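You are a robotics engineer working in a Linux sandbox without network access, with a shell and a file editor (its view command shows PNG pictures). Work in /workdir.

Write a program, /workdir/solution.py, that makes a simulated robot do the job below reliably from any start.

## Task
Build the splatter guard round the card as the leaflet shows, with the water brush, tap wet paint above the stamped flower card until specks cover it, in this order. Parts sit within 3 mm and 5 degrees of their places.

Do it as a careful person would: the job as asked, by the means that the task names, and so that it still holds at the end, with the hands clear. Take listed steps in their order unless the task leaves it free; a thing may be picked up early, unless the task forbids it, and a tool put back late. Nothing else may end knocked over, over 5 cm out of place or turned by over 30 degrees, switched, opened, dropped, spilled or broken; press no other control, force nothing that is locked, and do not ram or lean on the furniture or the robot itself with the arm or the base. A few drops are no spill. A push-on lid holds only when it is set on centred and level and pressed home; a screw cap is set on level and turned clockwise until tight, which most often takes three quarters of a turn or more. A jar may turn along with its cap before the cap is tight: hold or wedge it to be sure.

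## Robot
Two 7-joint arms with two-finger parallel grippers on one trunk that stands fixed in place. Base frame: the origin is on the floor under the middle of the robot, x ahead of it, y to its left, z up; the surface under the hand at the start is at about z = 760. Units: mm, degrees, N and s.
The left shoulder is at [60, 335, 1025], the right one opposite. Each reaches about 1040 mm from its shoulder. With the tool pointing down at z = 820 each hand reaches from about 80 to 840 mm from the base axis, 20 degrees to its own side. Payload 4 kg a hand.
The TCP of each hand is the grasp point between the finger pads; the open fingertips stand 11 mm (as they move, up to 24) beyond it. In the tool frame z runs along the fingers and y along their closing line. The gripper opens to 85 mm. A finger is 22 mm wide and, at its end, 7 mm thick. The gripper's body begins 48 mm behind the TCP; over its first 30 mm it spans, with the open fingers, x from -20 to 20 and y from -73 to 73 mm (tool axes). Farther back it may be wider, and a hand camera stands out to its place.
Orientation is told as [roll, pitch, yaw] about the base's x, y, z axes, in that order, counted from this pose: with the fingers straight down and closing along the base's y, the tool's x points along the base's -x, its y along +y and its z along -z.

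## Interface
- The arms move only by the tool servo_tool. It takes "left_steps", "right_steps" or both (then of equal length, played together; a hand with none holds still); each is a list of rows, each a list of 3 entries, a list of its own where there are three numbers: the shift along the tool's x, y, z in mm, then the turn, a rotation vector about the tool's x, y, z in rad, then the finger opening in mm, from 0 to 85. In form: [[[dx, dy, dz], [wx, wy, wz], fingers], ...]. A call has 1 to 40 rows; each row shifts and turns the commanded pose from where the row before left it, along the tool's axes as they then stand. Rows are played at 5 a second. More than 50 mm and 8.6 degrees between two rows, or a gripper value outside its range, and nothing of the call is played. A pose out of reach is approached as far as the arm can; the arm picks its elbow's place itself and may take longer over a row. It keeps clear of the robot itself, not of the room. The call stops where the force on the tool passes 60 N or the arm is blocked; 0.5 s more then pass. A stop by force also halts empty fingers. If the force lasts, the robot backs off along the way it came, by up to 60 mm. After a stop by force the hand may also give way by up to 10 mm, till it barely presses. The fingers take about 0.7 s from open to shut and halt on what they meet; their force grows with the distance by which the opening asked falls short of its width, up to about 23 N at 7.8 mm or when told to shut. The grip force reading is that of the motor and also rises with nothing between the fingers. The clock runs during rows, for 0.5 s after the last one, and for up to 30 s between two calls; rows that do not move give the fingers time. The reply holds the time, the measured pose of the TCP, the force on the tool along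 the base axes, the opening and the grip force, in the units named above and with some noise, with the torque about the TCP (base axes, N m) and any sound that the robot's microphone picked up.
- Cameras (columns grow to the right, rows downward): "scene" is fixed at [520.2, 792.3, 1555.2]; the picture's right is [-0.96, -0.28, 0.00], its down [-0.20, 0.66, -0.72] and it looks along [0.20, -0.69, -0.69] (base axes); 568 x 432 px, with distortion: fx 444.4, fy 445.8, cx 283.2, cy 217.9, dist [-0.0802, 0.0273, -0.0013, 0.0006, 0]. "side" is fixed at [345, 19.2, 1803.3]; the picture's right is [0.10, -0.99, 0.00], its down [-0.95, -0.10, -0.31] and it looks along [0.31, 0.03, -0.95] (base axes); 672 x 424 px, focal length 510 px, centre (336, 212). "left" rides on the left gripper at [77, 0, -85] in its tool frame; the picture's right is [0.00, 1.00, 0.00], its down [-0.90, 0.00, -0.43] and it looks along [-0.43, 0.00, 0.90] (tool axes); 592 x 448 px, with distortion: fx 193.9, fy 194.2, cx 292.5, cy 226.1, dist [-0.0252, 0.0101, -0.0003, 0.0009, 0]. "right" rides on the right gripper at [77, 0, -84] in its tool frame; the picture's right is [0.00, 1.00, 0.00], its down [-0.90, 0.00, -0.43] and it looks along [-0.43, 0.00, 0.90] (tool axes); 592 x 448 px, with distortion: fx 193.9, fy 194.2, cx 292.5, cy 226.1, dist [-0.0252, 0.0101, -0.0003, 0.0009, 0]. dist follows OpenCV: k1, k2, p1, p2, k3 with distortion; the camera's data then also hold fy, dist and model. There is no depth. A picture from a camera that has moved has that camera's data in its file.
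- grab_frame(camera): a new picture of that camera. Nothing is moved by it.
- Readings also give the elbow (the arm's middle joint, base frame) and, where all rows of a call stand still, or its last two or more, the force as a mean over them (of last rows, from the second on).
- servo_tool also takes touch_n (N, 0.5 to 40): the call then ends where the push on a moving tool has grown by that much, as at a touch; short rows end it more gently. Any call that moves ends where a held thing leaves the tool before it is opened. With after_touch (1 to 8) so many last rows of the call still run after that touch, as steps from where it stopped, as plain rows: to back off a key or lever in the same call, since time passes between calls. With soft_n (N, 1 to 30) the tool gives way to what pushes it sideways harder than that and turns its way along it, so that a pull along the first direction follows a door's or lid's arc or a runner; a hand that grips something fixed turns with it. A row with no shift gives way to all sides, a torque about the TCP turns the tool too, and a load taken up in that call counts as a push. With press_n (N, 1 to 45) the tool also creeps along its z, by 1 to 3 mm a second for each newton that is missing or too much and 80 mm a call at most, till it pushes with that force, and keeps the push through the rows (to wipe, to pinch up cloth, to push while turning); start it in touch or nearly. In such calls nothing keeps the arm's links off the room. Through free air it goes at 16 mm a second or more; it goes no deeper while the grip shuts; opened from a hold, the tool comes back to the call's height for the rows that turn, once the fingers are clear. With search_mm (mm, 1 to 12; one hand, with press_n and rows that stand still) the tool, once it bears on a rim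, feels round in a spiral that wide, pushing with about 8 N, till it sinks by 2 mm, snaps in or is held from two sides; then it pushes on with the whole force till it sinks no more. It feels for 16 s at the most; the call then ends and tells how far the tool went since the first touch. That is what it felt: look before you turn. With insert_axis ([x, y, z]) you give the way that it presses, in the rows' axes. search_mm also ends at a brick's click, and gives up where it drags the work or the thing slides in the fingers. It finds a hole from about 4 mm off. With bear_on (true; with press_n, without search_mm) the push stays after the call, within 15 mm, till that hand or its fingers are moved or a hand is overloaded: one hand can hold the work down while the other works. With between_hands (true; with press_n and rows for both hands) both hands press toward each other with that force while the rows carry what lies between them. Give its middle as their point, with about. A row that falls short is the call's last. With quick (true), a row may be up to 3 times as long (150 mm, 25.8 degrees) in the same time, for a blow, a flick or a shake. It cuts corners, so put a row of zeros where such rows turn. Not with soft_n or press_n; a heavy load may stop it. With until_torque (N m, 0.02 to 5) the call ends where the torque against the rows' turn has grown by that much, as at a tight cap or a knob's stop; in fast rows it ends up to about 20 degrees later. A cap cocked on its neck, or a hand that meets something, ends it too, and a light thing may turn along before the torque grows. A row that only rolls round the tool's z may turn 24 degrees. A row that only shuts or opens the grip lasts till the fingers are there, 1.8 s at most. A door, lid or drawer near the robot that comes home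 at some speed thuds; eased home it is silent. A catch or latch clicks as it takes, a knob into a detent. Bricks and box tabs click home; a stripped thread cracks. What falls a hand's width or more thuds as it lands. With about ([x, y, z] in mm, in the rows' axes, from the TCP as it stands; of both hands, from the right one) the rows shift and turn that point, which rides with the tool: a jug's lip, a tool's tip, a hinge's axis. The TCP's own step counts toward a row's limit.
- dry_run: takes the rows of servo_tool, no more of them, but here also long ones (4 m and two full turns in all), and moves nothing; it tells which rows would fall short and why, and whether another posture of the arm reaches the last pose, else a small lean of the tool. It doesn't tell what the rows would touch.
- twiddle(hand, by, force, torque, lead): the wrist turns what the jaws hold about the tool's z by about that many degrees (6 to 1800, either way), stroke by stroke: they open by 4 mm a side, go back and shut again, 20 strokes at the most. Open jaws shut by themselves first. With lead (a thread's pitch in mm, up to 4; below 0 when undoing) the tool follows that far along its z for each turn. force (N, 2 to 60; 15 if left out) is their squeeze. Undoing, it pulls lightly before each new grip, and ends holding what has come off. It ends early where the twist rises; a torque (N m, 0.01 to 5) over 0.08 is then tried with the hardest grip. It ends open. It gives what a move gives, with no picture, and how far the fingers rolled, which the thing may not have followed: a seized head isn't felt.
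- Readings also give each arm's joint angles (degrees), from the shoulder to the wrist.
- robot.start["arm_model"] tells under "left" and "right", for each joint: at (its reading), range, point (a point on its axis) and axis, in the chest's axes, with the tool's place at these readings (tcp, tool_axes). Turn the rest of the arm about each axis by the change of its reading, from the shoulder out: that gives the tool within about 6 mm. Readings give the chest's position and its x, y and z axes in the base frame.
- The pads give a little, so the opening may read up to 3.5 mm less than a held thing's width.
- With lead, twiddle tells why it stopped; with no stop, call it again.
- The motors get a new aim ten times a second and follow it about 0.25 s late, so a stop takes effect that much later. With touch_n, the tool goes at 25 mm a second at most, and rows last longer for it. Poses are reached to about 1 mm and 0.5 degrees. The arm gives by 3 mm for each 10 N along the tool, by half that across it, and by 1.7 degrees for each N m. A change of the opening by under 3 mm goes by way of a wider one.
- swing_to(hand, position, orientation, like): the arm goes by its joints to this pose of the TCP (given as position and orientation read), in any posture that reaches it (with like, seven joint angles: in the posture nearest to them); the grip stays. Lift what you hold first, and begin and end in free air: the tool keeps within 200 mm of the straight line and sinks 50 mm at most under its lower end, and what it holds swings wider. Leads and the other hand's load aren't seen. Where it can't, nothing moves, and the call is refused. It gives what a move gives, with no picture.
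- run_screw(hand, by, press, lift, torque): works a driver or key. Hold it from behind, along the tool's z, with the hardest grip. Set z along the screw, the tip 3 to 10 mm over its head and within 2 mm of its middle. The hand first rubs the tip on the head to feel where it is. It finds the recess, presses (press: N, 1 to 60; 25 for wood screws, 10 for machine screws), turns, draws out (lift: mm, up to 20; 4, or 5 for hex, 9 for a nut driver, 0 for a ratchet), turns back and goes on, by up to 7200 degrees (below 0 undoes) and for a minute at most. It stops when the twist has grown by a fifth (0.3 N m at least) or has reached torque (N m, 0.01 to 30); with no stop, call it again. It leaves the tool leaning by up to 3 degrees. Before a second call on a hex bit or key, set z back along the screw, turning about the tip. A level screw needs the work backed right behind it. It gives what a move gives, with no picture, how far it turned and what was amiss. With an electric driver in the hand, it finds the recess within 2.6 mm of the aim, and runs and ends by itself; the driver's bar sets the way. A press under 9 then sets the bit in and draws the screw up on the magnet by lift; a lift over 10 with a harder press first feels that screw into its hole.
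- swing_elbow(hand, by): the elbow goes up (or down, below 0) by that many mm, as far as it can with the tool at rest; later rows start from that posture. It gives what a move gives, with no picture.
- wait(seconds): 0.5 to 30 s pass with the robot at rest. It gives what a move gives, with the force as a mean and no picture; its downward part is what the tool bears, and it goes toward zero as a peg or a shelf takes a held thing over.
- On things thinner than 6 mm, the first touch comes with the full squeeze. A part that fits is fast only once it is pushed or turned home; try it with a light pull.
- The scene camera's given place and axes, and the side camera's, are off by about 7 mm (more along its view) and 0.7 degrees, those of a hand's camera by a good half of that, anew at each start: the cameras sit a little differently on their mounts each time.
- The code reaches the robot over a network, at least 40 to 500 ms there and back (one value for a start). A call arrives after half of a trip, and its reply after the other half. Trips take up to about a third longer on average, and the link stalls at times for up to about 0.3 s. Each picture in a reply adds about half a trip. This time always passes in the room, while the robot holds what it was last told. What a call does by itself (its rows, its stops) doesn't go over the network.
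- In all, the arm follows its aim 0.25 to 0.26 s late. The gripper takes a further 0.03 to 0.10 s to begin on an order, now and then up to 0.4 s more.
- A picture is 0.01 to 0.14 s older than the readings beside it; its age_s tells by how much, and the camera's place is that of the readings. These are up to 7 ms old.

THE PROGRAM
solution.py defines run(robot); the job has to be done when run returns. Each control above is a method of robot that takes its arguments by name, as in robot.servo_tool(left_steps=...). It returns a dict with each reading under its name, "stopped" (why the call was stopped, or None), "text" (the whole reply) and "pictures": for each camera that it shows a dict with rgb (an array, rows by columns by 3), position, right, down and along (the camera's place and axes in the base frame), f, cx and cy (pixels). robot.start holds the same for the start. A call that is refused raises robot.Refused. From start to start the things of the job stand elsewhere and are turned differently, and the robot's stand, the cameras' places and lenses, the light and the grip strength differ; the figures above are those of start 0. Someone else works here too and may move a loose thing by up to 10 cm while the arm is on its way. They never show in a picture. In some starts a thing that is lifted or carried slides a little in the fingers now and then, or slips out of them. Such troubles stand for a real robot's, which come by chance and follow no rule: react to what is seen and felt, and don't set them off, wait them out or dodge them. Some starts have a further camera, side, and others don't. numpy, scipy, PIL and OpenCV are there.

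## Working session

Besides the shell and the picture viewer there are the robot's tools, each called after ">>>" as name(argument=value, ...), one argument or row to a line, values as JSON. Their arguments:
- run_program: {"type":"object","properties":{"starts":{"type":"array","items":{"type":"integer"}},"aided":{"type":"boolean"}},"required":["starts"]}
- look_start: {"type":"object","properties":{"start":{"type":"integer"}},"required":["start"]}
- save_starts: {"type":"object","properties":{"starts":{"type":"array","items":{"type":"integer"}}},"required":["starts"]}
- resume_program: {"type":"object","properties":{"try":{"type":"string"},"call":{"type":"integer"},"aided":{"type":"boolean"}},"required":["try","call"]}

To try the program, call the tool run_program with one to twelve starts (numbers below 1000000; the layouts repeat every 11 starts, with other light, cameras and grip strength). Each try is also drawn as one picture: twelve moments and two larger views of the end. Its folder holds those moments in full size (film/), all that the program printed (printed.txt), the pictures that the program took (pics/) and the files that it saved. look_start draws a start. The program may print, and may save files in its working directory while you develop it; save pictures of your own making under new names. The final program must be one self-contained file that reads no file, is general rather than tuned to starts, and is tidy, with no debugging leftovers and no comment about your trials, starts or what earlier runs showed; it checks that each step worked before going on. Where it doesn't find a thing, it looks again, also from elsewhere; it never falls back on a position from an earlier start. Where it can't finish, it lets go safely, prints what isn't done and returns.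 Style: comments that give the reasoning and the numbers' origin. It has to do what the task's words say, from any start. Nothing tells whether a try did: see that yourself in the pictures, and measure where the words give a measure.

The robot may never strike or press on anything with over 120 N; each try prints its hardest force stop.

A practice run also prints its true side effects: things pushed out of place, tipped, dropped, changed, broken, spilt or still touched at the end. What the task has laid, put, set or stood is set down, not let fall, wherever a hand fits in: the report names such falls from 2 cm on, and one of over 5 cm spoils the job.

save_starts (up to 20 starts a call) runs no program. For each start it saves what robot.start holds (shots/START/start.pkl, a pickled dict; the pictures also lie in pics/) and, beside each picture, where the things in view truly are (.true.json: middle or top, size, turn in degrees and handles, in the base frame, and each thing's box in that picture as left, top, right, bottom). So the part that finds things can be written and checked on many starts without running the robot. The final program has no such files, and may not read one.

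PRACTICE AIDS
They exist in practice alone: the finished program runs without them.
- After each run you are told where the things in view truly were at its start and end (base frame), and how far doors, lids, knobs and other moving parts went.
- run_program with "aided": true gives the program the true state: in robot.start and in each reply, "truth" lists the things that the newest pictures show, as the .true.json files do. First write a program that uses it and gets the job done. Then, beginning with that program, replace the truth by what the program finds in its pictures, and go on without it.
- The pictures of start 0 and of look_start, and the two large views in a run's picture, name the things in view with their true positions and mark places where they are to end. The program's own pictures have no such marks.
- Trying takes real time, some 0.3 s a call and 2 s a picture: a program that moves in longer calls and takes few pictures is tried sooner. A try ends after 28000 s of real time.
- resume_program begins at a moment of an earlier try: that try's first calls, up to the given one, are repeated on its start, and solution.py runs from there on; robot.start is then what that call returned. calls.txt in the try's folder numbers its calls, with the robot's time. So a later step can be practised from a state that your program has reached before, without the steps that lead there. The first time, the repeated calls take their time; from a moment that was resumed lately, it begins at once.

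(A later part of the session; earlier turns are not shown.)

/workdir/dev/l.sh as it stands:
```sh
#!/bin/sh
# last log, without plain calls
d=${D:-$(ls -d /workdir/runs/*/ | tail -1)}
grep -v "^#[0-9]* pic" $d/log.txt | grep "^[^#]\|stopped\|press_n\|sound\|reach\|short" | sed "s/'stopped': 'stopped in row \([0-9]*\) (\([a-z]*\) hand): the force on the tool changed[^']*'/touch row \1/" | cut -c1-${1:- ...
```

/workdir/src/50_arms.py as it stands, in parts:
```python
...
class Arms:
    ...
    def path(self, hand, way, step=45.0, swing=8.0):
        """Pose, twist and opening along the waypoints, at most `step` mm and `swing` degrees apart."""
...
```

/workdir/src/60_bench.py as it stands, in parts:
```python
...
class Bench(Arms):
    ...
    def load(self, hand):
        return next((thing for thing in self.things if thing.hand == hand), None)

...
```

```bash
cd /workdir; dev/l.sh 260
```

```text
cal [(290, 0.217996881789806), (76, 0.36101303881684105)]
search rail 0.78 [775.8 228.5 776.8] rpy[ 0. -0. -0.]
search card 1.0 [643.  228.4 764. ] rpy[-0.  -0.1  0.4]
search palette 0.8 [620.4 485.  778. ] rpy[  0.    0.1 -54.8]
search brush 0.82 [609.6  65.5 769.7] rpy[  0.3   0.2 179.5]
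search board 0.55 [ 581.6 -137.8  768. ] rpy[ 0.   0.1 -1.3]
search jar 0.78 [798.2 -99.2 760. ] rpy[-0. -0. -0.]
search long panel 0.78 [587.1 -76.1 805. ] rpy[ 0.1  0.  -1.2]
search long panel 0.81 [588.4 -38.  804.8] rpy[-0.   0.1 -1.2]
search short panel 0.85 [ 582.2 -114.   798. ] rpy[ 0.1  0.1 -1.2]
search rod 0.77 [ 579.5 -238.4  785.7] rpy[  1.    0.1 178.7]
search brace 0.79 [ 580.4 -203.1  773.4] rpy[-1.3 -0.1 -1.3]
search post 0.85 [ 566.6 -149.7  808.5] rpy[-0.3  0.3 45.7]
search post 0.79 [ 547.2 -291.1  799.4] rpy[-0.3 -0.2 -3.5]
===== left post
SAVED left_post call 32
plan post 1.18 [('[ 0.   1.5 16.2] rpy[180. -20. -90.]', 44)]
  refit post [ 0.1  -0.08  0.01  0.01  0.   -0.35] 0.8 rival [(array([ 0.12, -0.09,  0.07,  0.05,  0.  , -0.46]), 0.8)]
  guard [-0.17  0.89 -0.    0.   -0.    0.07] 0.84
  right sees [-0.22 -0.04 -0.37] 0.74
  refit post [ 0.2   0.02  0.17 -0.01 -0.12  0.  ] 0.61 rival [(array([-0.07, -0.03,  0.23,  0.01,  0.45,  0.03]), 0.64)]
  peck 0 0 [-1.16 -0.11 -7.2 ]
  down [-1.07 -0.34 -0.39]
  guard [-0.7  -0.01 -0.    0.    0.    0.46] 0.66
  right sees [-0.11 -0.33 -0.25] 0.8
  sits left post [-0.01  0.18  0.4   0.22  0.31 -0.43] 0.68 TRUE (array([ 0.4 ,  0.01, -0.5 ]), -90.0, 0, [775.0, 229.0, 770.0])
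===== right post
SAVED right_post call 49
plan post 0.16 [('[ 0.   3.2 15.2] rpy[-180.  -45.  -90.]', 44)]
  refit post [-0.17  0.39 -0.01 -0.01  0.   -0.06] 0.76 rival [(array([-0.18,  0.31, -0.12, -0.11,  0.03, -0.06]), 0.76)]
  guard [-0.16  0.35  0.   -0.    0.   -0.1 ] 0.71
  right sees [-0.01  0.01 -0.02] 0.88
  refit post [ 0.82  0.03 -0.46 -0.02  0.56  0.01] 0.84 rival [(array([ 1.17,  0.14, -1.08, -0.08,  0.09,  0.07]), 0.87)]
  peck 0 0 [ 0.24 -0.24 -7.02]
  down [ 0.56 -0.64 -0.52]
  guard [ 0.18 -0.19 -0.   -0.   -0.   -0.02] 0.6
  right sees [0.03 0.18 0.1 ] 0.41
  sits right post [ 0.73 -0.3  -0.64  0.33  0.01 -0.09] 0.88 TRUE (array([-0.4 , -0.01, -0.5 ]), 1.0, 0, [775.0, 229.0, 770.0])
===== back
SAVED back call 69
plan short panel 2.3 [('[-50.    0.   35.7] rpy[180.   0.   0.]', 19), ('[0.  7.3 0. ] rpy[90.  0.  0.]', 75)]
  refit short panel [-0.59  0.05 -0.01 -0.01  0.   -0.04] 0.99 rival [(array([-0.57,  0.04, -0.07, -0.04,  0.01, -0.04]), 0.99)]
  refit short panel [ 0.35 -0.12  0.23 -0.04 -0.04 -0.04] 0.95 rival [(array([ 0.35, -0.22,  0.22, -0.13, -0.04,  0.03]), 0.95)]
  guard [ 0.22 -0.77 -0.    0.    0.   -0.01] 0.77
  right sees [-0.3  -0.22 -0.21] 0.78
  refit short panel [-0.16 -1.21  0.01 -0.18 -0.05 -0.09] 0.75 rival [(array([-0.16, -1.37, -0.1 , -0.17, -0.22, -0.15]), 0.78)]
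  peck 0 0 [ 0.35 -0.56 -6.92]
  down [ 0.55 -0.26 31.68]
  guard [-0.5  -0.08 -0.   -0.   -0.   -0.08] 0.71
  right sees [ 0.11 -0.51 -0.48] 0.6
  sits back [-0.82  0.1  -0.06 -0.79  0.26  0.06] 0.72 TRUE (array([-1.02, -0.98, -0.5 ]), 91.0, 0, [775.0, 229.0, 770.0])
===== left side
SAVED left_side call 98
plan long panel 0.13 [('[ 3.7  0.  36.7] rpy[180. -15.   0.]', 19)]
  refit long panel [-0.63  0.12 -0.   -0.05  0.   -0.12] 0.97 rival [(array([-0.65,  0.09, -0.01, -0.17,  0.  , -0.12]), 0.97)]
  guard [-0.53  0.56 -0.    0.    0.    0.33] 0.61
  right sees [ 0.21 -0.52 -0.4 ] 0.6
  refit long panel [-0.31  0.02  1.63 -0.01 -0.35 -0.01] 0.77 rival [(array([-0.65,  0.09,  1.92, -0.06, -0.36, -0.1 ]), 0.76)]
  peck 0 0 [-2.88 -0.14 -8.  ]
  down [-2.08 -0.15  3.7 ]
  guard [-0.62 -0.12 -0.01  0.   -0.   -0.08] 0.57
  right sees [ 0.73 -0.72 -0.17] 0.61
  refit long panel [-0.47  0.02  0.59  0.01  0.47 -0.01] 0.71 rival [(array([-0.37,  0.02,  0.79,  0.03,  1.29, -0.01]), 0.73)]
  lined up [-0.17 -0.45  1.67]
  guard [ 0.66 -0.07  0.   -0.   -0.   -0.03] 0.68
  right sees [ 0.17 -0.6  -0.4 ] 0.62
  sits left side [ 0.52  0.12  0.64  0.79 -0.25  0.13] 0.83 TRUE (array([ 0.68, -0.07, -0.5 ]), 1.0, 0, [775.0, 229.0, 770.0])
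===== right side
SAVED right_side call 118
plan long panel 0.14 [('[ 3.7  0.  36.7] rpy[180. -15.   0.]', 19)]
  refit long panel [-0.17  0.26 -0.02 -0.   -0.   -0.21] 0.94 rival [(array([-0.08,  0.2 , -0.2 , -0.18, -0.03, -0.19]), 0.96)]
  guard [ 0.22 -0.4  -0.   -0.    0.   -0.  ] 0.62
  right sees [-0.36 -0.16 -0.49] 0.66
  refit long panel [-0.07  0.01 -0.05  0.03 -0.12 -0.01] 0.79 rival [(array([-0.09,  0.17, -0.13,  0.36,  0.05,  0.01]), 0.81)]
  peck 0 0 [-2.48 -0.83 -6.45]
  down [-2.68 -0.43  4.25]
  guard [-0.31 -0.32 -0.01  0.   -0.    0.04] 0.65
  right sees [-0.02 -0.17 -0.08] 0.61
  refit long panel [-0.08  0.01  0.28  0.01 -0.24 -0.01] 0.73 rival [(array([-0.17,  0.15,  0.43,  0.13, -0.37, -0.05]), 0.77)]
  lined up [-0.59  0.17  1.07]
  guard [ 0.16  0.37 -0.01 -0.   -0.   -0.01] 0.7
  right sees [-0.22 -0.32 -0.16] 0.62
  sits right side [ 0.37  0.44 -0.61  0.73 -0.62 -0.21] 0.8 TRUE (array([-1.11, -0.07, -0.5 ]), 1.0, 0, [775.0, 229.0, 770.0])
===== top
SAVED top call 138
plan brace 6.05 [('[44.1 -0.  22.2] rpy[180. -15. 180.]', 31), ('[-29.9  -2.7   6.5] rpy[-153.1  -32.   -15.1]', 42)]
  refit brace [0.11 0.2  0.11 0.   0.   0.01] 1.0 rival [(array([0.14, 0.19, 0.32, 0.02, 0.01, 0.  ]), 1.0)]
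Traceback (most recent call last):
  File "solution.py", line 1701, in run
    j.survey(); j.build(); save(j,'built')
                ~~~~~~~^^
  File "solution.py", line 1642, in build
    self.set_in(name)
    ~~~~~~~~~~~^^^^^^
  File "solution.py", line 1620, in set_in
    self.fetch(thing, lambda g: self.fitness("left", goal @ g.plain, g, points, depth + 20 - stop) if g.final else np.inf)
    ~~~~~~~~~~^^^^^^^^^^^^^^^^^^^^^^^^^^^^^^^^^^^^^^^^^^^^^^^^^^^^^^^^^^^^^^^^^^^^^^^^^^^^^^^^^^^^^^^^^^^^^^^^^^^^^^^^^^^^
  File "solution.py", line 1338, in fetch
    raise Trouble(f"the {thing.shape.name} sits badly in the hand")
<run_path>.Trouble: the brace sits badly in the hand
```

View /workdir/runs/053_start17/film.png

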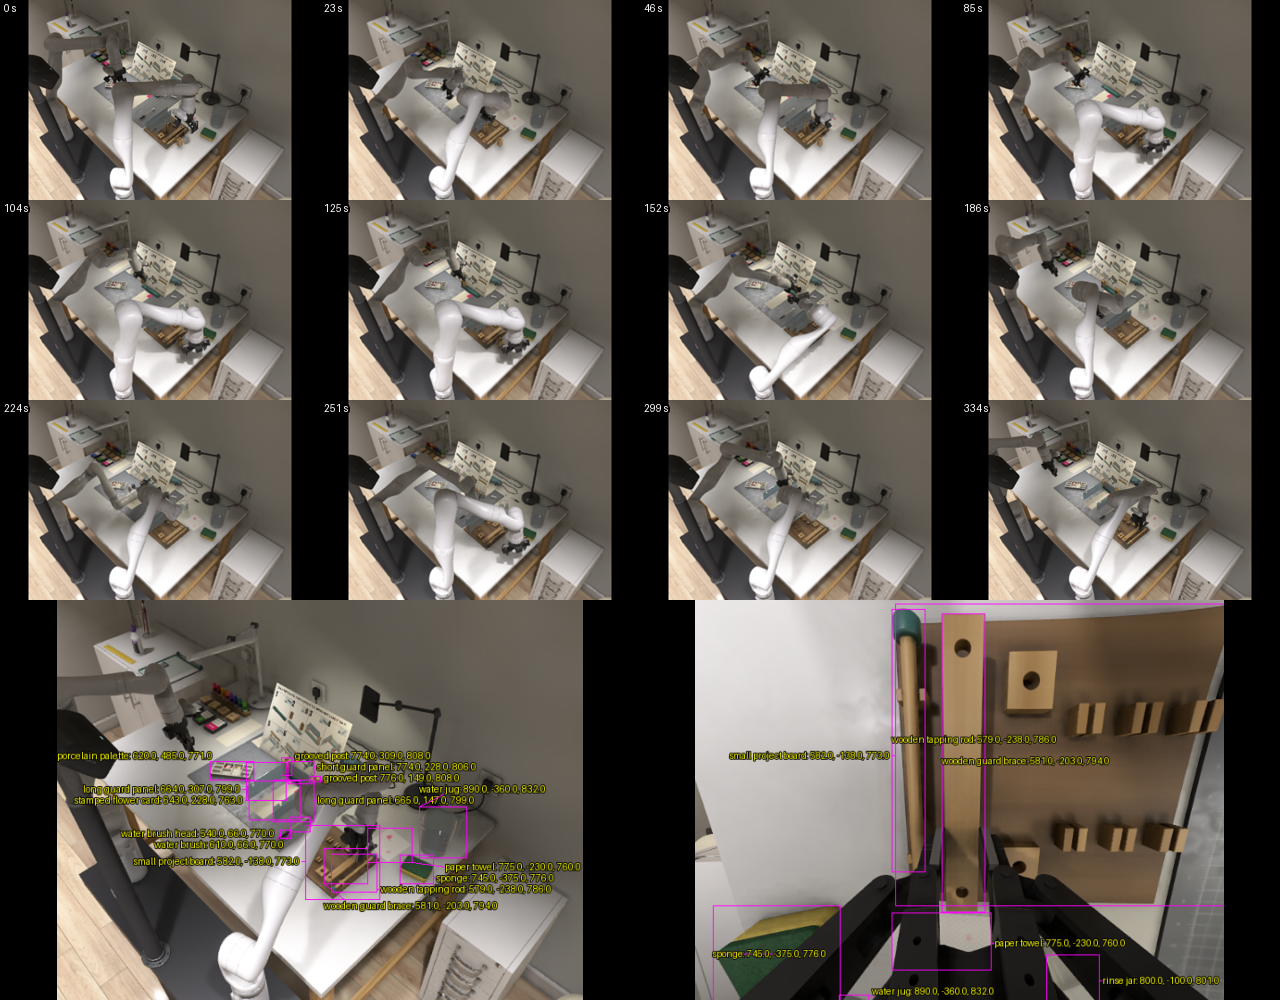

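```bash
cd /workdir; ls -l --time-style=full-iso runs/053_start17/*.state runs/053_start17/p00[12].pkl runs/053_start17/log.txt runs/053_start17/film.png | cut -c24-; grep "^#" runs/053_start17/log.txt | sed -n '22,112p' | sed "s/'stopped': 'stopped in row \([0-9]*\) (\([a-z]*\) hand): the force on the tool changed[^']*'/touch row \1/; s/F\[[^]]*\]//g" | cut -c1-130
```

```text
t    6646 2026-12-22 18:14:34.161319494 +0000 runs/053_start17/back_69.state
t 1305253 1970-01-01 00:00:00.000000000 +0000 runs/053_start17/film.png
t    5761 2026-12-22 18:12:19.861428406 +0000 runs/053_start17/left_post_32.state
t    7006 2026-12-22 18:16:48.851951273 +0000 runs/053_start17/left_side_98.state
t   15351 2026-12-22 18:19:32.001459711 +0000 runs/053_start17/log.txt
t  802257 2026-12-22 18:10:17.207517517 +0000 runs/053_start17/p001.pkl
t  802258 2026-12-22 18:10:18.851350123 +0000 runs/053_start17/p002.pkl
t    6287 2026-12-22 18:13:28.081444362 +0000 runs/053_start17/right_post_49.state
t    7364 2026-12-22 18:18:14.744031027 +0000 runs/053_start17/right_side_118.state
t    7393 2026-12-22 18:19:12.021087105 +0000 runs/053_start17/top_138.state
#22 t35.0  L8 [576.3, 285.4, 959.4]  w85.7 q[51, 28, 63, 109, -44, 39, -56] e1396 R8 [580.4, -75.1, 980.6]  w85.1 q[69, 34, 58, 92
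#23 pic left 
#24 pic right 
#25 t46.5  R8 [571.0, -264.3, 908.2]  w85.1 q[36, 42, 51, 85, -34, 69, -85] e1333   cpu8.0
#26 pic right 
#27 t50.9  R15 [599.0, -248.1, 907.1]  w85.1 q[24, 40, 28, 78, -19, 66, -9] e1343   
#28 pic right 
#29 t55.3  R15 [584.0, -220.3, 907.2]  w85.1 q[15, 37, 5, 80, -3, 63, 66] e1362   
#30 pic right 
#31 t59.7  R15 [555.3, -236.1, 907.8]  w85.1 q[0, 35, -18, 86, 12, 61, 145] e1370   
#32 pic right 
#33 t84.8  R16 [450.1, -481.3, 1000.9]  w85.1 q[-19, 11, 6, 103, -6, 56, 88] e1433   cpu20.5
#34 t90.5  L20 [553.1, -134.9, 876.8]  w44.4 q[53, 46, 20, 75, -23, 43, 18] e1317   
#35 pic left 
#36 t92.3  L2 [555.9, -139.3, 863.1]  w44.4   
#37 t95.1  L10 [565.9, -148.6, 824.9]  w44.4 {'touch_n': 8.0}  
#38 t97.0  L2 [565.9, -148.6, 825.1]  w27.8   
#39 t98.6  L4 [565.3, -148.6, 845.8]  w27.8   
#40 t103.7  L20 [773.1, 309.3, 851.2]  w27.8 q[16, 54, 30, 67, -32, 47, 18] e1274   
#41 t107.8  R16 [658.9, 51.8, 918.2]  w85.1 q[-10, 60, -39, 92, -90, 29, 150] e1236   
#42 pic left 
#43 pic right 
#44 t111.1  L4 [773.9, 308.6, 836.3]  w27.8   
#45 t113.8  L9 [773.2, 309.3, 826.2]  w27.8 {'touch_n': 6.0}  
#46 t115.3  L3 [773.2, 309.1, 823.0]  w27.8 {'touch_n': 5.0}  
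#47 t118.1  L9 [756.8, 309.3, 867.8]  w44.1 q[16, 50, 29, 70, -31, 46, 18] e1294   
#48 pic left 
#49 pic right 
#50 t125.2  R15 [449.9, -479.3, 1000.1]  w85.1 q[-20, 11, 6, 104, -6, 56, 88] e1438   cpu2.2
#51 t130.0  L19 [549.3, -249.5, 853.6]  w44.1 q[28, 59, -17, 66, -41, 38, 89] e1239   
#52 pic left 
#53 t131.8  L2 [549.4, -259.7, 842.4]  w44.1   
#54 t134.7  L10 [548.1, -287.8, 814.6]  w44.1 {'touch_n': 8.0}  
#55 t136.2  L3 [548.1, -287.7, 814.7]  w44.1   
#56 t137.7  L3 [548.1, -287.7, 814.7]  w44.1   
#57 t139.1  L3 [547.4, -287.1, 814.5]  w44.1   
#58 t140.8  L2 [547.5, -287.1, 814.5]  w28.1   
#59 t142.4  L4 [547.7, -287.2, 834.6]  w28.1   
#60 t148.2  L23 [772.8, 149.7, 848.7]  w28.1 q[34, 50, 24, 90, -34, 0, 8] e1291   
#61 t152.3  R16 [659.9, 50.6, 918.1]  w85.1 q[-11, 60, -40, 92, -89, 28, 149] e1235   
#62 pic left 
#63 pic right 
#64 t155.5  L4 [772.8, 149.2, 834.3]  w28.1   
#65 t158.0  L8 [772.1, 149.5, 825.1]  w28.1 {'touch_n': 6.0}  
#66 t159.4  L3 [772.4, 149.1, 821.6]  w28.1 {'touch_n': 5.0}  
#67 t162.3  L9 [737.3, 149.1, 854.8]  w44.1 q[36, 47, 22, 97, -34, -4, 8] e1311   
#68 pic left 
#69 pic right 
#70 t169.5  L13 [449.9, 480.9, 1000.7]  w44.1 q[4, 12, 35, 104, -14, 57, 36] e1436   cpu2.7
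#71 t174.9  R16 [533.0, -112.6, 889.3]  w18.9 q[50, 42, 44, 86, -31, 65, -1] e1334   
#72 pic right 
#73 t176.9  R2 [531.6, -112.8, 874.5]  w18.9   
#74 t179.7  R10 [531.6, -112.9, 834.4]  w18.9 {'touch_n': 8.0}  
#75 t181.4  R2 [531.7, -112.8, 834.6]  w2.8   
#76 t183.0  R4 [531.8, -112.3, 853.8]  w2.8   
#77 t186.2  R11 [450.4, 33.4, 927.1]  w2.8 q[36, 32, 22, 110, -75, 56, 37] e1383   
#78 t189.8  L12 [500.9, 103.2, 944.9]  w74.7 q[11, 32, 14, 104, -60, 66, 38] e1382   
#79 pic left 
#80 pic right 
#81 t192.5  L2 [501.2, 92.4, 934.4]  w74.7   
#82 t195.4  L10 [501.0, 64.9, 907.4]  w74.7 {'touch_n': 8.0}  
#83 t197.1  L2 [501.1, 65.3, 907.5]  w58.9   
#84 t198.5  R2 [450.2, 33.5, 927.0]  w18.8   
#85 t200.4  R5 [450.7, -16.5, 975.6]  w18.8   
#86 t206.9  L19 [765.3, 229.8, 885.4]  w58.9 q[-21, 85, -54, 108, 8, -89, -36] e1066   
#87 t211.2  R14 [658.9, 51.5, 918.0]  w85.0 q[21, 53, 14, 94, -110, 64, 142] e1281   
#88 pic left 
#89 pic right 
#90 t214.0  L2 [765.3, 229.9, 885.5]  w58.9   
#91 t219.2  L22 [765.8, 228.8, 859.6]  w58.9 {'touch_n': 6.0}  
#92 t221.9  L9 [766.0, 229.1, 838.2]  w58.9 {'touch_n': 5.0}  
#93 t224.3  L5 [769.8, 229.8, 838.2]  w85.1   
#94 t226.8  L8 [786.6, 228.9, 833.0]  w85.1 q[-22, 80, -58, 104, -15, -70, -29] e1105   
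#95 t228.7  L5 [763.9, 229.6, 832.8]  w85.1   
#96 t230.3  L4 [719.2, 228.4, 860.8]  w85.1   
#97 pic left 
#98 pic right 
#99 t237.2  R15 [449.7, -480.3, 999.1]  w85.0 q[20, 16, 57, 105, -22, 60, 105] e1426   cpu1.9
#100 t242.4  L17 [578.0, -38.1, 894.0]  w19.0 q[12, 61, -69, 71, -110, -78, 104] e1230   
#101 pic left 
#102 t244.5  L2 [581.2, -38.4, 880.1]  w19.0   
#103 t247.3  L10 [591.7, -37.5, 841.0]  w19.0 {'touch_n': 8.0}  
#104 t249.0  L2 [591.7, -37.7, 841.2]  w2.8   
#105 t250.6  L4 [592.3, -37.8, 861.9]  w2.8   
#106 t253.5  L10 [667.2, 308.3, 913.3]  w2.8 q[-31, 59, -76, 80, -112, -72, 134] e1244   
#107 t257.6  R16 [660.0, 49.9, 917.9]  w85.0 q[20, 53, 14, 94, -110, 64, 141] e1281   
#108 pic left 
#109 pic right 
#110 t260.9  L4 [664.8, 307.9, 896.4]  w2.8   
#111 t263.5  L9 [664.5, 308.0, 885.0]  w2.8 {'touch_n': 4.0}  
#112 t268.4  L20 [665.3, 308.0, 837.7]  w2.8 {'touch_n': 5.0}  
```

```bash
cd /workdir; cat dev/lab.py; cat dev/cards.py; cat dev/common.py; cat dev/pics.py; cat src/35_search.py | head -50
```

```text
LIGHT=11.4
class Lab(Job):
    def setup(s):
        tr=s.robot.start['truth']; g=lambda w:[t for t in tr if w in t['name']]
        mat=np.array(g('cutting mat')[0]['centre'])
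        s.home=level(mat[0]+75,mat[1]-71,777,0); s.placed={}
        s.rail=s.add(RAIL,s.home); s.add(LEAFLET,s.home@BEHIND_RAIL)
        s.board=s.add(BOARD,truth_pose(g('board')[0])); s.add(PALETTE,s.home@level(-156,256,2,-55))
        for t in g('long'): s.add(LONG,truth_pose(t))
        t=s.add(BRUSH,truth_pose([t for t in tr if t['name']=='water brush'][0]))
        if t.T[0,0]>0: t.T=t.T@turn(Z,180)
        for h in OTHER: s.eyes[h].balance([s.look(h)])
        G=jaws(tips_at((50,0,-5),-Z,13),-Z,Y)
        if (t.T@G)[0,0]<0: G=G@turn(Z,180)
        T=t.T@G; s.go_both({'left':[tool((560,280,950),55,-45,-45),30],'right':[shift(z=150)@T,30,shift(z=40)@T,*REST]}); s.move('right',T,*REST,step=10); s.settle('right',T)
        s.move('right',18,15,11,11,11); s.move('right',shift(z=120)@T)
        B=shift(640,130,880)@turn(Z,-50)@turn(Y,5)@turn(X,65)
        s.move('right',B@G,*REST); B=s.measured('right')@inv(G)
        P=jaws((-22,0,-2),slant(60),Y)@shift(z=-7)
        if (B@P)[2,0]<0: P=P@turn(Z,180)
        s.move('left',B@P@shift(z=-90),*REST); s.look('left'); s.move('left',B@P,*REST,step=15); s.settle('left',B@P)
        s.move('left',18,15,LIGHT,LIGHT,LIGHT); s.look('left'); t.T=inv(P); t.hand='left'; t.grasp=Grasp(P,13,29,0,P,np.eye(4),True)
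        s.move('right',40,s.aim['right']@shift(z=-70),step=15); s.look('left'); log(s.inhand())
        s.view()
    def view(s,note='',come=True,leave=True):
        c=apply(s.home,[-133,-1,0])
        T=tool((c[0],c[1]-60,800),25,90,90)
        if come: s.go_both({'left':[tool((c[0]-110,c[1]+140,830),57,-45,-45)],'right':[0,HOLD,HOLD,shift(z=60)@T]},quick=True,step=50,swing=12); s.go('right',T,*REST)
        p=s.look('right')
        g=plane_grid(c[0]+np.arange(-102,102,.5),c[1]+np.arange(-39,39,.5),763.4); at=p.project(g)
        b=sample(p.map('balanced'),at,cv2.INTER_CUBIC); l=cv2.GaussianBlur(np.log(np.maximum(b,1)+6),(0,0),.8)
        G=plane_grid(c[0]+np.arange(125,-125,-.4),c[1]+np.arange(65,-65,-.4),763.4)
        cv2.imwrite(f'card{s.robot.n:03d}.png',np.clip(sample(p.map('balanced'),p.project(G),cv2.INTER_CUBIC),0,255).astype(np.uint8)[...,::-1])
        hat=cv2.morphologyEx(l,cv2.MORPH_BLACKHAT,np.ones((13,13),np.uint8))
        pink=l[...,0]-l[...,1]; blot=cv2.morphologyEx((pink>np.median(pink)+.1).astype(np.uint8),cv2.MORPH_OPEN,np.ones((9,9),np.uint8))
        n,lab,st,cen=cv2.connectedComponentsWithStats(blot); blots=[(int(q[1]/2-102),int(q[0]/2-39),int(np.sqrt(a/np.pi))) for q,a in zip(cen[1:],st[1:,4]) if a<1500]
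        sc=hat[...,1]-.8*hat[...,0]
        m=(sc>.035)&(sc==cv2.dilate(sc,np.ones((5,5),np.uint8)))&(cv2.dilate(blot,np.ones((19,19),np.uint8))==0)
        now=np.c_[g[m][:,:2]-c[:2],sc[m]*100]; old=getattr(s,'old',np.zeros((0,3)))
        new=[q for q in now if not len(old) or np.linalg.norm(old[:,:2]-q[:2],axis=1).min()>1.5]; s.old=np.vstack([old,*new])
        log(note,'blots',blots,'all',len(now),'NEW',len(new),*(['mean',np.mean(new,0).round(),'sd',np.std(new,0).round()] if new else []),s.inhand())
        f=[x['centre'] for x in s.robot.truth if 'tuft' in x['name']]
        if f:
            u,v=p.project(np.array(f[0])).round().astype(int); b=p.map('balanced')[max(v-25,0):v+25,u-25:u+25]
            cv2.imwrite(f'tuft{s.robot.n:03d}.png',np.clip(b,0,255).astype(np.uint8)[...,::-1])
            b=b.reshape(-1,3); r=np.log((b[:,0]+6)/(b[:,1]+6)); log('      tuft',float(np.sort(r)[-20:].mean()),s.last['left_finger_force'])
        if leave: s.go_both({'right':[shift(0,-40,100)@T,85],'left':[shift(z=50)@s.aim['left']]})
    def inhand(s):
        g=lambda n:[np.array(x['centre']) for x in s.robot.truth if x['name']==n]
        b,f=g('water brush'),g('water brush tuft') or g('water brush head')
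        if not(b and f): return ''
        L=inv(s.measured('left')); b,f=apply(L,b[0]),apply(L,f[0]); d=unit(f-b); q=np.array([0,0,7])-b
        s.grip=q@d; return f'grip {q@d:.1f} off {np.cross(d,q)[1]:.1f} angle {np.degrees(np.arcsin(d[0])):.0f}'
    def dip(s,squeeze=0,keep=False,n=6,where=(-11,27)):
        t=s.of(BRUSH)[0]; pal=s.of(PALETTE)[0]
        def dab(d,z):
            p=apply(pal.T,[where[0]+d,where[1],0]); p[2]=z; return shift(*p)@turn(Z,0)@turn(Y,50)@shift(-107)@inv(t.T)
        s.move('left',dab(0,850),dab(0,790),HOLD)
        if squeeze is not None: s.move('left',shift(*(-45*pal.T[:3,1]))@dab(0,790),HOLD,squeeze,*REST,*REST,LIGHT,LIGHT,*REST,dab(0,790),HOLD)
        s.move('left',*[dab(d,767.5) for d in (-2.5,2.5)*n],dab(0,790),*REST,step=10); s.look('left')
        s.move('left',dab(0,860))
    def rig(s,p,ul,ur,at,pitch=0,roll=0):
        t=s.of(BRUSH)[0]; B=shift(*apply(s.home,[-133+p[0],p[1],-14+p[2]]))@turn(Z,-55)@turn(Y,pitch)@turn(X,-roll)@shift(-107)
        return {'left':B@shift(z=ul)@inv(t.T),'right':B@jaws([at,0,ur],Y,-Z)@shift(z=4)}
    def fork(s,p,Sl,Sr,n=2,at=67,both=False,slow=1,air=False,holds=2,lead=.3,**k):
        """positive S: brush goes down / fork goes up"""
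        sg=np.sign(Sl+Sr); mid=s.rig(p,0,0,at,**k); f=Sl/(Sl+Sr); u=sg*(36+(abs(Sl+Sr)-72)*lead)
        R=lambda w:s.rig(p,u*f-w*Sl,-u*(1-f)+w*Sr,at,**k)
        out=mid['right']@shift(z=-100)
        s.go_both({'left':[mid['left']],'right':[out]},quick=True,step=60,swing=15); hs=['left'] if air else OTHER; air or s.go('right',mid['right'])
        s.go_both({h:[R(0)[h]] for h in hs},step=15)
        back=1 if both else 6
        st=s.go_both({h:[*[R((i+1)/slow)[h] for i in range(slow)],*[HOLD]*holds,*[R(1-(i+1)/back)[h] for i in range(back)],HOLD,HOLD]*n+[R(.15)[h],R(.3)[h],mid[h],*REST] for h in hs},quick=True,step=149.95)
        s.go('right',22,out)
        s.view(f'fork {p} Sl {Sl} Sr {Sr} n {n} at {at} both {both} holds {holds} {k} {st or ""}')
    def regrip(s,p,**k):
        s.go('right',s.rig(p,0,0,54,**k)['right'],30,18,15,10.5,10.5,HOLD); s.go('left',20,HOLD,LIGHT,LIGHT,HOLD); s.go('right',40)
    def taps(s,name,p,us,n=1,f=0,at=67,**k):
        """us: height of the head in the fork, per row; f: share of the left hand"""
        R=lambda u:s.rig(p,u*f,-u*(1-f),at,**k); mid=R(0); out=mid['right']@shift(z=-100)
        s.go_both({'left':[mid['left']],'right':[out]},quick=True,step=60,swing=15); s.go('right',mid['right'])
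        s.go_both({h:[R(us[0])[h]] for h in OTHER},step=15)
        hs=['left']*(f>0)+['right']*(f<1); t0=s.last['t']
        st=s.go_both({h:[R(u)[h] for u in us*n+[us[-1]/2,0,0,0]] for h in hs},quick=True,step=149.95); dt=s.last['t']-t0-.2*(len(us)*n+4)
        s.go('right',16,16,40,out)
        s.view(f'taps {p} {name} f {f} at {at} {k} dt {dt:.1f} {st or ""}\n   ')
    def shake(s,p,Sl,Sr,n=8,w=85,at=67,**k):
        R=lambda u:s.rig(p,u*Sl/2,-u*Sr/2,at,**k); mid=R(0); out=mid['right']@shift(z=-100)
        s.go_both({'left':[mid['left']],'right':[out,w]},quick=True,step=60,swing=15); s.go('right',mid['right'])
        hs=['left']*(Sl>0)+['right']*(Sr>0); t0=s.last['t']; us=[.5]+[(-1)**(i+1) for i in range(n)]+[-.4*(-1)**n,0,0,0]
        st=s.go_both({h:[R(u)[h] for u in us] for h in hs},quick=True,step=149.95); dt=s.last['t']-t0-.2*len(us)
        s.look('right'); g=s.inhand(); s.go('right',out)
        s.view(f'shake {p} {Sl} {Sr} n {n} w {w} at {at} {k} dt {dt:.1f} [{g}] {st or ""}\n   ')
    def reseat(s,want=-17,light=None):
        R=s.rig((-20,-110,130),0,0,56,pitch=0,roll=10); out=R['right']@shift(z=-90)
        s.go_both({'left':[shift(y=80)@R['left']],'right':[out,70]}); s.go('left',R['left']); s.go('right',R['right'],30,20,16.5,13,13,HOLD); s.look('right'); a=s.inhand()
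        s.go('left',15,HOLD,R['left']@shift(z=want-s.grip),*REST,LIGHT,LIGHT,HOLD); s.go('right',40,out); s.look('right'); log('reseat',a,'->',s.inhand())
        s.go('left',shift(y=100)@R['left'])
import sys,glob,cv2,os,numpy as np
sys.path.insert(0,'/workdir/dev')
from mont import mont
R=sorted(glob.glob('/workdir/runs/'+(sys.argv[1] if len(sys.argv)>1 else '')+'*'))[-1]
fs=sorted(glob.glob(R+'/card*.png'))
if len(sys.argv)>2: fs=[fs[int(i)] for i in sys.argv[2:]]
ims=[]
for f in fs:
    im=cv2.imread(f); cv2.putText(im,os.path.basename(f)[4:-4],(3,14),0,.5,(0,255,255),1); ims.append(im)
if os.path.exists('/workdir/view/a.png'): os.remove('/workdir/view/a.png')
cv2.imwrite('/workdir/view/a.png',mont(ims,min(len(ims),5)))
import pickle,time,sys,glob,os
sys.path.insert(0,'/workdir/dev')
from mont import mont
for _f in sorted(glob.glob('/workdir/src/[1-8]*.py')): exec(compile(open(_f).read(),_f,'exec'))
np.set_printoptions(precision=2,suppress=True,linewidth=170)
def readpose(r,h): return pose(r[h+'_position'],Rotation.from_euler('xyz',r[h+'_orientation'],degrees=True).as_matrix()@np.diag([-1,1,-1.]))
def oldpic(f,eye):
    r=pickle.load(open(f,'rb'));h=list(r['pictures'])[0]
    if 'read' in r: return Picture(r['pictures'][h],eye,r['read'][h+'_gripper_width'],[(readpose(r['read'],k),hand_boxes(max(0,r['read'][k+'_gripper_width']),4)[:(-5 if k==h else 99)]) for k in SHOULDER],readpose(r['read'],h)@CAMERA)
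    p=Picture(r['pictures'][h],eye,85);p.hands=[(p.stated@inv(CAMERA),finger_boxes(85))];return p
def draw(p,items,size=360,others=(),pad=12,centre=None,half=None):
    q=np.vstack([p.project(apply(T,s.edges[:,:3])) for s,T in items])
    q=np.clip(q,0,[591,447]);c=(q.min(0)+q.max(0))/2;r=(q.max(0)-q.min(0)).max()/2+pad
    if centre is not None: c=p.project(np.array(centre,float));r=half
    k=size/(2*r);M=np.array([[k,0,-(c[0]-r)*k],[0,k,-(c[1]-r)*k]])
    im=cv2.warpAffine(np.clip(p.map('balanced'),0,255).astype(np.uint8)[...,::-1].copy(),M,(size,size),flags=cv2.INTER_CUBIC)
    for s,T in items:
        e,o=edges_in_view(s,T,p,others)
        for a,kind in zip(p.project(apply(T,e[:,:3]))@M[:,:2].T+M[:,2],e[:,12]): cv2.circle(im,(int(a[0]*8),int(a[1]*8)),7,(0,0,255) if kind!=2 else (0,255,0),-1,cv2.LINE_AA,3)
    return im
def log(*a): print(*[np.round(x, 2) if isinstance(x, float) else x for x in a])
def brief(T): return f"{np.round(T[:3,3],1)} rpy{np.round(Rotation.from_matrix(T[:3,:3]).as_euler('xyz',degrees=True),1)}"
def state(f):
    d=pickle.load(open(f,'rb')); E={h:Eye() for h in OTHER}
    for h in E: E[h].mount,E[h].gain=d['eyes'][h]
    return d,E
def pic(run,n,E):
    f=glob.glob(f'/workdir/runs/{run}*/p{n:03d}.pkl')[0]; r=pickle.load(open(f,'rb')); p=oldpic(f,E[list(r['pictures'])[0]]); p.truth=r.get('truth'); p.read=r['read']; return p
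def show(ims,cols,name='a'):
    f=f'/workdir/view/{name}.png'
    if os.path.exists(f): os.remove(f)
    cv2.imwrite(f,mont(ims,cols))
class Fake:
    def __init__(s,read): s.start=read; s.n=0
def job(statefile,read,src='/workdir/dev/job_a.py'):
    exec(open(src).read(),globals()); j=Job(Fake(read)); j.restore(statefile); return j
def survey_data(n,run='052'):
    R=f'{run}_start{n}'; d,E=state(f'/workdir/runs/{R}/a.state'); P={h:[] for h in OTHER}; tr={}
    for f in sorted(glob.glob(f'/workdir/runs/{R}/p*.pkl'))[2:]:
        p=pic(R,int(os.path.basename(f)[1:-4]),E); P['left' if p.eye is E['left'] else 'right'].append(p)
        for t in p.truth: tr[t['name'],tuple(np.round(np.array(t['centre'])/8))]=t
    return d,P,list(tr.values())
exec(open('/workdir/dev/common.py').read())
# pics.py run cols x0 x1 y0 y1 zoom [numbers]
run=sys.argv[1]; cols,x0,x1,y0,y1=map(int,sys.argv[2:7]); k=float(sys.argv[7])
R=glob.glob(f'/workdir/runs/{run}*')[0]
st=sorted(glob.glob(R+'/*.state')); E=state(st[-1])[1] if st else {h:Eye() for h in OTHER}
ns=list(map(int,sys.argv[8:])) or [int(os.path.basename(f)[1:-4]) for f in sorted(glob.glob(R+'/p*.pkl'))]
ims=[]
for n in ns:
    im=cv2.resize(np.clip(pic(run,n,E).map('balanced'),0,255).astype(np.uint8)[...,::-1][y0:y1,x0:x1],None,fx=k,fy=k,interpolation=cv2.INTER_CUBIC)
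    cv2.putText(im,str(n),(3,14),0,.5,(0,255,255),1); ims.append(im)
show(ims,cols)

# ---------------------------------------------------------------- searching for things

def layer(points):
    return 3 * np.rint(points[:, 2] / 3)


class Relief:
    """Where several pictures agree on an edge or a colour, in level layers over a part of the table.

    Each picture is laid onto each layer. Only what truly lies at that height
    comes to the same place from all sides, so shadows and print don't count.
    """

    HEADINGS = 8

    def __init__(self, pictures, low, high, step=2.0):
        self.pictures, self.step = pictures, step
        self.xs, self.ys = np.arange(low[0], high[0], step), np.arange(low[1], high[1], step)
        self.layers = {}

    def agreed(self, z, name, measure):
        if (z, name) not in self.layers:
            self.layers[z, name] = self.mean_view(z, name, measure)
        return self.layers[z, name]

    def mean_view(self, z, name, measure):
        grid = plane_grid(self.xs, self.ys, z)
        total, count = 0, 0
        for picture in self.pictures:
            at = picture.project(grid)
            # A flat line of sight smears the layer and is often blocked.
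            steep = (picture.place[2] - z) / np.linalg.norm(grid - picture.place, axis=2)
            weight = (picture.shows(at) * ramp(steep, 0.25, 0.6)).astype(np.float32)
            total, count = total + weight * measure(sample(picture.map(name), at)), count + weight
        return total / np.maximum(count, min(len(self.pictures), 3) / 1.5)

    def edges(self, z):
        def by_heading(plan):
            dx, dy = (cv2.Sobel(plan, -1, *order, scale=1 / 8) for order in ((0, 1), (1, 0)))
            xx, xy, yy = (dx * dx).mean(2), (dx * dy).mean(2), (dy * dy).mean(2)
            across = [np.sqrt(np.abs(s * s * xx - 2 * s * c * xy + c * c * yy))
                      for c, s, _ in np.float32([bearing(180 * k / self.HEADINGS) for k in range(self.HEADINGS)])]
            return np.array([ramp(a - 1.5 * across[k - self.HEADINGS // 2], 0.005, 0.04) for k, a in enumerate(across)])

        return self.agreed(z, "log", by_heading)

    def colour(self, z, name):
        return self.agreed(z, name, lambda plan: plan)
```

```bash
cd /workdir; python3 -c "
import pickle,numpy as np
d=pickle.load(open('shots/11/start.pkl','rb')) if __import__('os').path.exists('shots/11') else pickle.load(open('shots/22/start.pkl','rb'))
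m=d['arm_model']['left']
print(m.keys() if hasattr(m,'keys') else m)
for j in m.get('joints',[]): print(j)
"; ls runs | tail -22; ls dev; ls runs/051*/ | head -50
```

```text
dict_keys(['at', 'range', 'point', 'axis', 'slides', 'tcp', 'tool_axes'])
042_start3
043_start3
044_start3
045_start3
046_start3
047_start3
048_start3
049_start3
050_start3
051_start3
052_start11
052_start12
052_start13
052_start14
052_start15
052_start16
052_start17
052_start18
052_start19
052_start20
052_start21
053_start17
base0.py
br.py
cam0.py
card.py
cards.py
collect.py
common.py
devkit.py
job_a.py
l.sh
lab.py
lib1.py
main_a.py
main_b.py
mk.sh
mont.py
mot1.py
pics.py
t1.py
t_br.py
t_cal.py
t_cal2.py
t_cal3.py
t_col.py
t_dim.py
t_dim2.py
t_find.py
t_p2.py
t_pal.py
t_plan.py
t_rail.py
t_z.py
truths.py
tuft.py
b.state
c.state
calls.txt
card008.png
card017.png
card026.png
card035.png
card051.png
card060.png
card069.png
card085.png
card094.png
card103.png
film
film.png
log.txt
p004.pkl
p008.pkl
p013.pkl
p017.pkl
p022.pkl
p026.pkl
p031.pkl
p035.pkl
p040.pkl
p043.pkl
p047.pkl
p051.pkl
p056.pkl
p060.pkl
p065.pkl
p069.pkl
p074.pkl
p077.pkl
p081.pkl
p085.pkl
p090.pkl
p094.pkl
p099.pkl
p103.pkl
pics
printed.txt
solution.py
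tuft008.png
tuft017.png
tuft026.png
tuft035.png
tuft051.png
tuft060.png
```

```bash
cd /workdir; python3 -c "
import pickle,numpy as np
d=pickle.load(open('shots/22/start.pkl','rb'))
m=d['arm_model']['left']
print(m['range'])
"; grep "^#" runs/053_start17/log.txt | sed -n '113,146p' | grep " q\[" | sed "s/F\[[^]]*\]//g" | cut -c1-130; grep -v "^#" runs/051_start3/log.txt | cut -c1-200; tail -22 runs/051_start3/solution.py; grep -l swing_to runs/*/log.txt runs/*/calls.txt | head
```

```text
[[-175.0, 175.0], [-126.0, 126.0], [-175.0, 175.0], [2.0, 145.0], [-175.0, 175.0], [-117.0, 117.0], [-175.0, 175.0]]
#116 t274.4  L9 [654.0, 307.5, 881.8]  w19.1 q[-32, 60, -74, 86, -110, -68, 130] e1238   
#119 t280.8  R15 [449.1, -479.3, 998.5]  w85.0 q[21, 16, 57, 105, -22, 60, 104] e1429   cpu1.5
#120 t284.1  L12 [576.4, -76.4, 893.8]  w19.1 q[18, 62, -67, 65, -110, -80, 104] e1227   
#126 t294.5  L8 [669.2, 147.5, 912.0]  w2.9 q[-10, 60, -71, 73, -112, -75, 122] e1241   
#127 t298.6  R16 [658.8, 51.4, 917.2]  w85.0 q[21, 53, 14, 94, -110, 64, 141] e1279   
#136 t315.7  L9 [655.9, 146.9, 885.7]  w18.8 q[-11, 61, -70, 78, -110, -72, 118] e1234   
#139 t320.4  L12 [448.5, 479.0, 999.4]  w18.8 q[-76, 50, -100, 103, -126, -81, 149] e1304   
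#140 t326.2  R20 [638.5, -203.3, 848.1]  w30.5 q[18, 61, 20, 45, -18, 91, 175] e1224   
SAVED b call 5
 blots [] all 0 NEW 0 grip -17.2 off -0.5 angle 1
      tuft 0.75 4.5
shake (-55, 10, 130) 84 84 n 8 w 85 at 67 {'pitch': 0, 'roll': 15} dt 1.4 [grip -20.7 off 4.5 angle 6] 
    blots [] all 42 NEW 42 mean [-35.  -6.  16.] sd [46. 18. 10.] grip -20.4 off 3.3 angle 5
      tuft 0.73 4.7
shake (0, 10, 130) 78 78 n 8 w 85 at 67 {'pitch': 0, 'roll': 15} dt 1.4 [grip -22.6 off 6.8 angle 7] 
    blots [] all 69 NEW 29 mean [-5. -1. 16.] sd [26. 20.  9.] grip -22.5 off 7.9 angle 8
      tuft 0.63 4.1
shake (50, 15, 130) 84 84 n 8 w 85 at 67 {'pitch': 0, 'roll': 15} dt 1.4 [grip -24.4 off 9.7 angle 5] 
    blots [] all 72 NEW 4 mean [13. 13.  7.] sd [61. 14.  5.] grip -23.5 off 9.9 angle 7
      tuft 0.56 4.6
reseat grip -24.9 off 9.5 angle 6 -> grip -17.2 off 3.9 angle 2
 blots [] all 72 NEW 0 grip -17.5 off 4.7 angle 3
      tuft 0.64 3.3
shake (-30, 10, 130) 84 84 n 8 w 85 at 67 {'pitch': 0, 'roll': 15} dt 1.4 [grip -18.7 off 13.0 angle 14] 
    blots [] all 90 NEW 18 mean [-25.  -9.  24.] sd [16. 19. 15.] grip -18.3 off 13.1 angle 14
      tuft 0.76 3.3
shake (25, 10, 130) 90 90 n 8 w 85 at 67 {'pitch': 0, 'roll': 15} dt -0.7 [grip -20.7 off -33.1 angle 13] stopped in row 7 (left hand): the held thing left the tool; the commanded pose is now the meas
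    blots [] all 100 NEW 10 mean [50. 27. 18.] sd [30. 11. 14.] grip -37.0 off -16.6 angle -9
reseat grip -154.6 off -32.3 angle 8 -> grip -203.9 off -49.1 angle 8
 blots [] all 103 NEW 2 mean [71. 33.  4.] sd [8. 3. 0.] grip -33.7 off -17.8 angle -9
shake (-55, 10, 130) 84 84 n 8 w 85 at 78 {'pitch': 0, 'roll': 15} dt 0.7 [grip -65.3 off 1.5 angle 13] 
    blots [] all 102 NEW 1 mean [65. 38. 10.] sd [0. 0. 0.] grip -32.3 off -18.2 angle -9
shake (50, 10, 130) 78 78 n 8 w 85 at 50 {'pitch': 0, 'roll': 15} dt 1.5 [grip -12.0 off -21.4 angle 13] 
    blots [] all 99 NEW 0 grip -32.5 off -18.0 angle -9
SAVED c call 105
        R=lambda u:s.rig(p,u*Sl/2,-u*Sr/2,at,**k); mid=R(0); out=mid['right']@shift(z=-100)
        s.go_both({'left':[mid['left']],'right':[out,w]},quick=True,step=60,swing=15); s.go('right',mid['right'])
        hs=['left']*(Sl>0)+['right']*(Sr>0); t0=s.last['t']; us=[.5]+[(-1)**(i+1) for i in range(n)]+[-.4*(-1)**n,0,0,0]
        st=s.go_both({h:[R(u)[h] for u in us] for h in hs},quick=True,step=149.95); dt=s.last['t']-t0-.2*len(us)
        s.look('right'); g=s.inhand(); s.go('right',out)
        s.view(f'shake {p} {Sl} {Sr} n {n} w {w} at {at} {k} dt {dt:.1f} [{g}] {st or ""}\n   ')
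    def reseat(s,want=-17,light=None):
        R=s.rig((-20,-110,130),0,0,56,pitch=0,roll=10); out=R['right']@shift(z=-90)
        s.go_both({'left':[shift(y=80)@R['left']],'right':[out,70]}); s.go('left',R['left']); s.go('right',R['right'],30,20,16.5,13,13,HOLD); s.look('right'); a=s.inhand()
        s.go('left',15,HOLD,R['left']@shift(z=want-s.grip),*REST,LIGHT,LIGHT,HOLD); s.go('right',40,out); s.look('right'); log('reseat',a,'->',s.inhand())
        s.go('left',shift(y=100)@R['left'])
def run(robot):
    global LIGHT
    j=Lab(Spy(robot)); j.restore('/workdir/runs/040_start3/a.state'); j.resync('left')
    K=dict(pitch=0,roll=15)
    j.dip(); j.save('b'); j.view()
    j.shake((-55,10,130),84,84,**K); j.shake((0,10,130),78,78,**K); j.shake((50,15,130),84,84,**K)
    LIGHT=11.9; j.reseat(); j.dip(None); j.view()
    j.shake((-30,10,130),84,84,**K); j.shake((25,10,130),90,90,**K)
    LIGHT=11.5; j.reseat(); j.dip(None); j.view()
    j.shake((-55,10,130),84,84,at=78,**K); j.shake((50,10,130),78,78,at=50,**K)
    j.go('left',HOLD); j.save('c')
runs/005_start8/calls.txt
```

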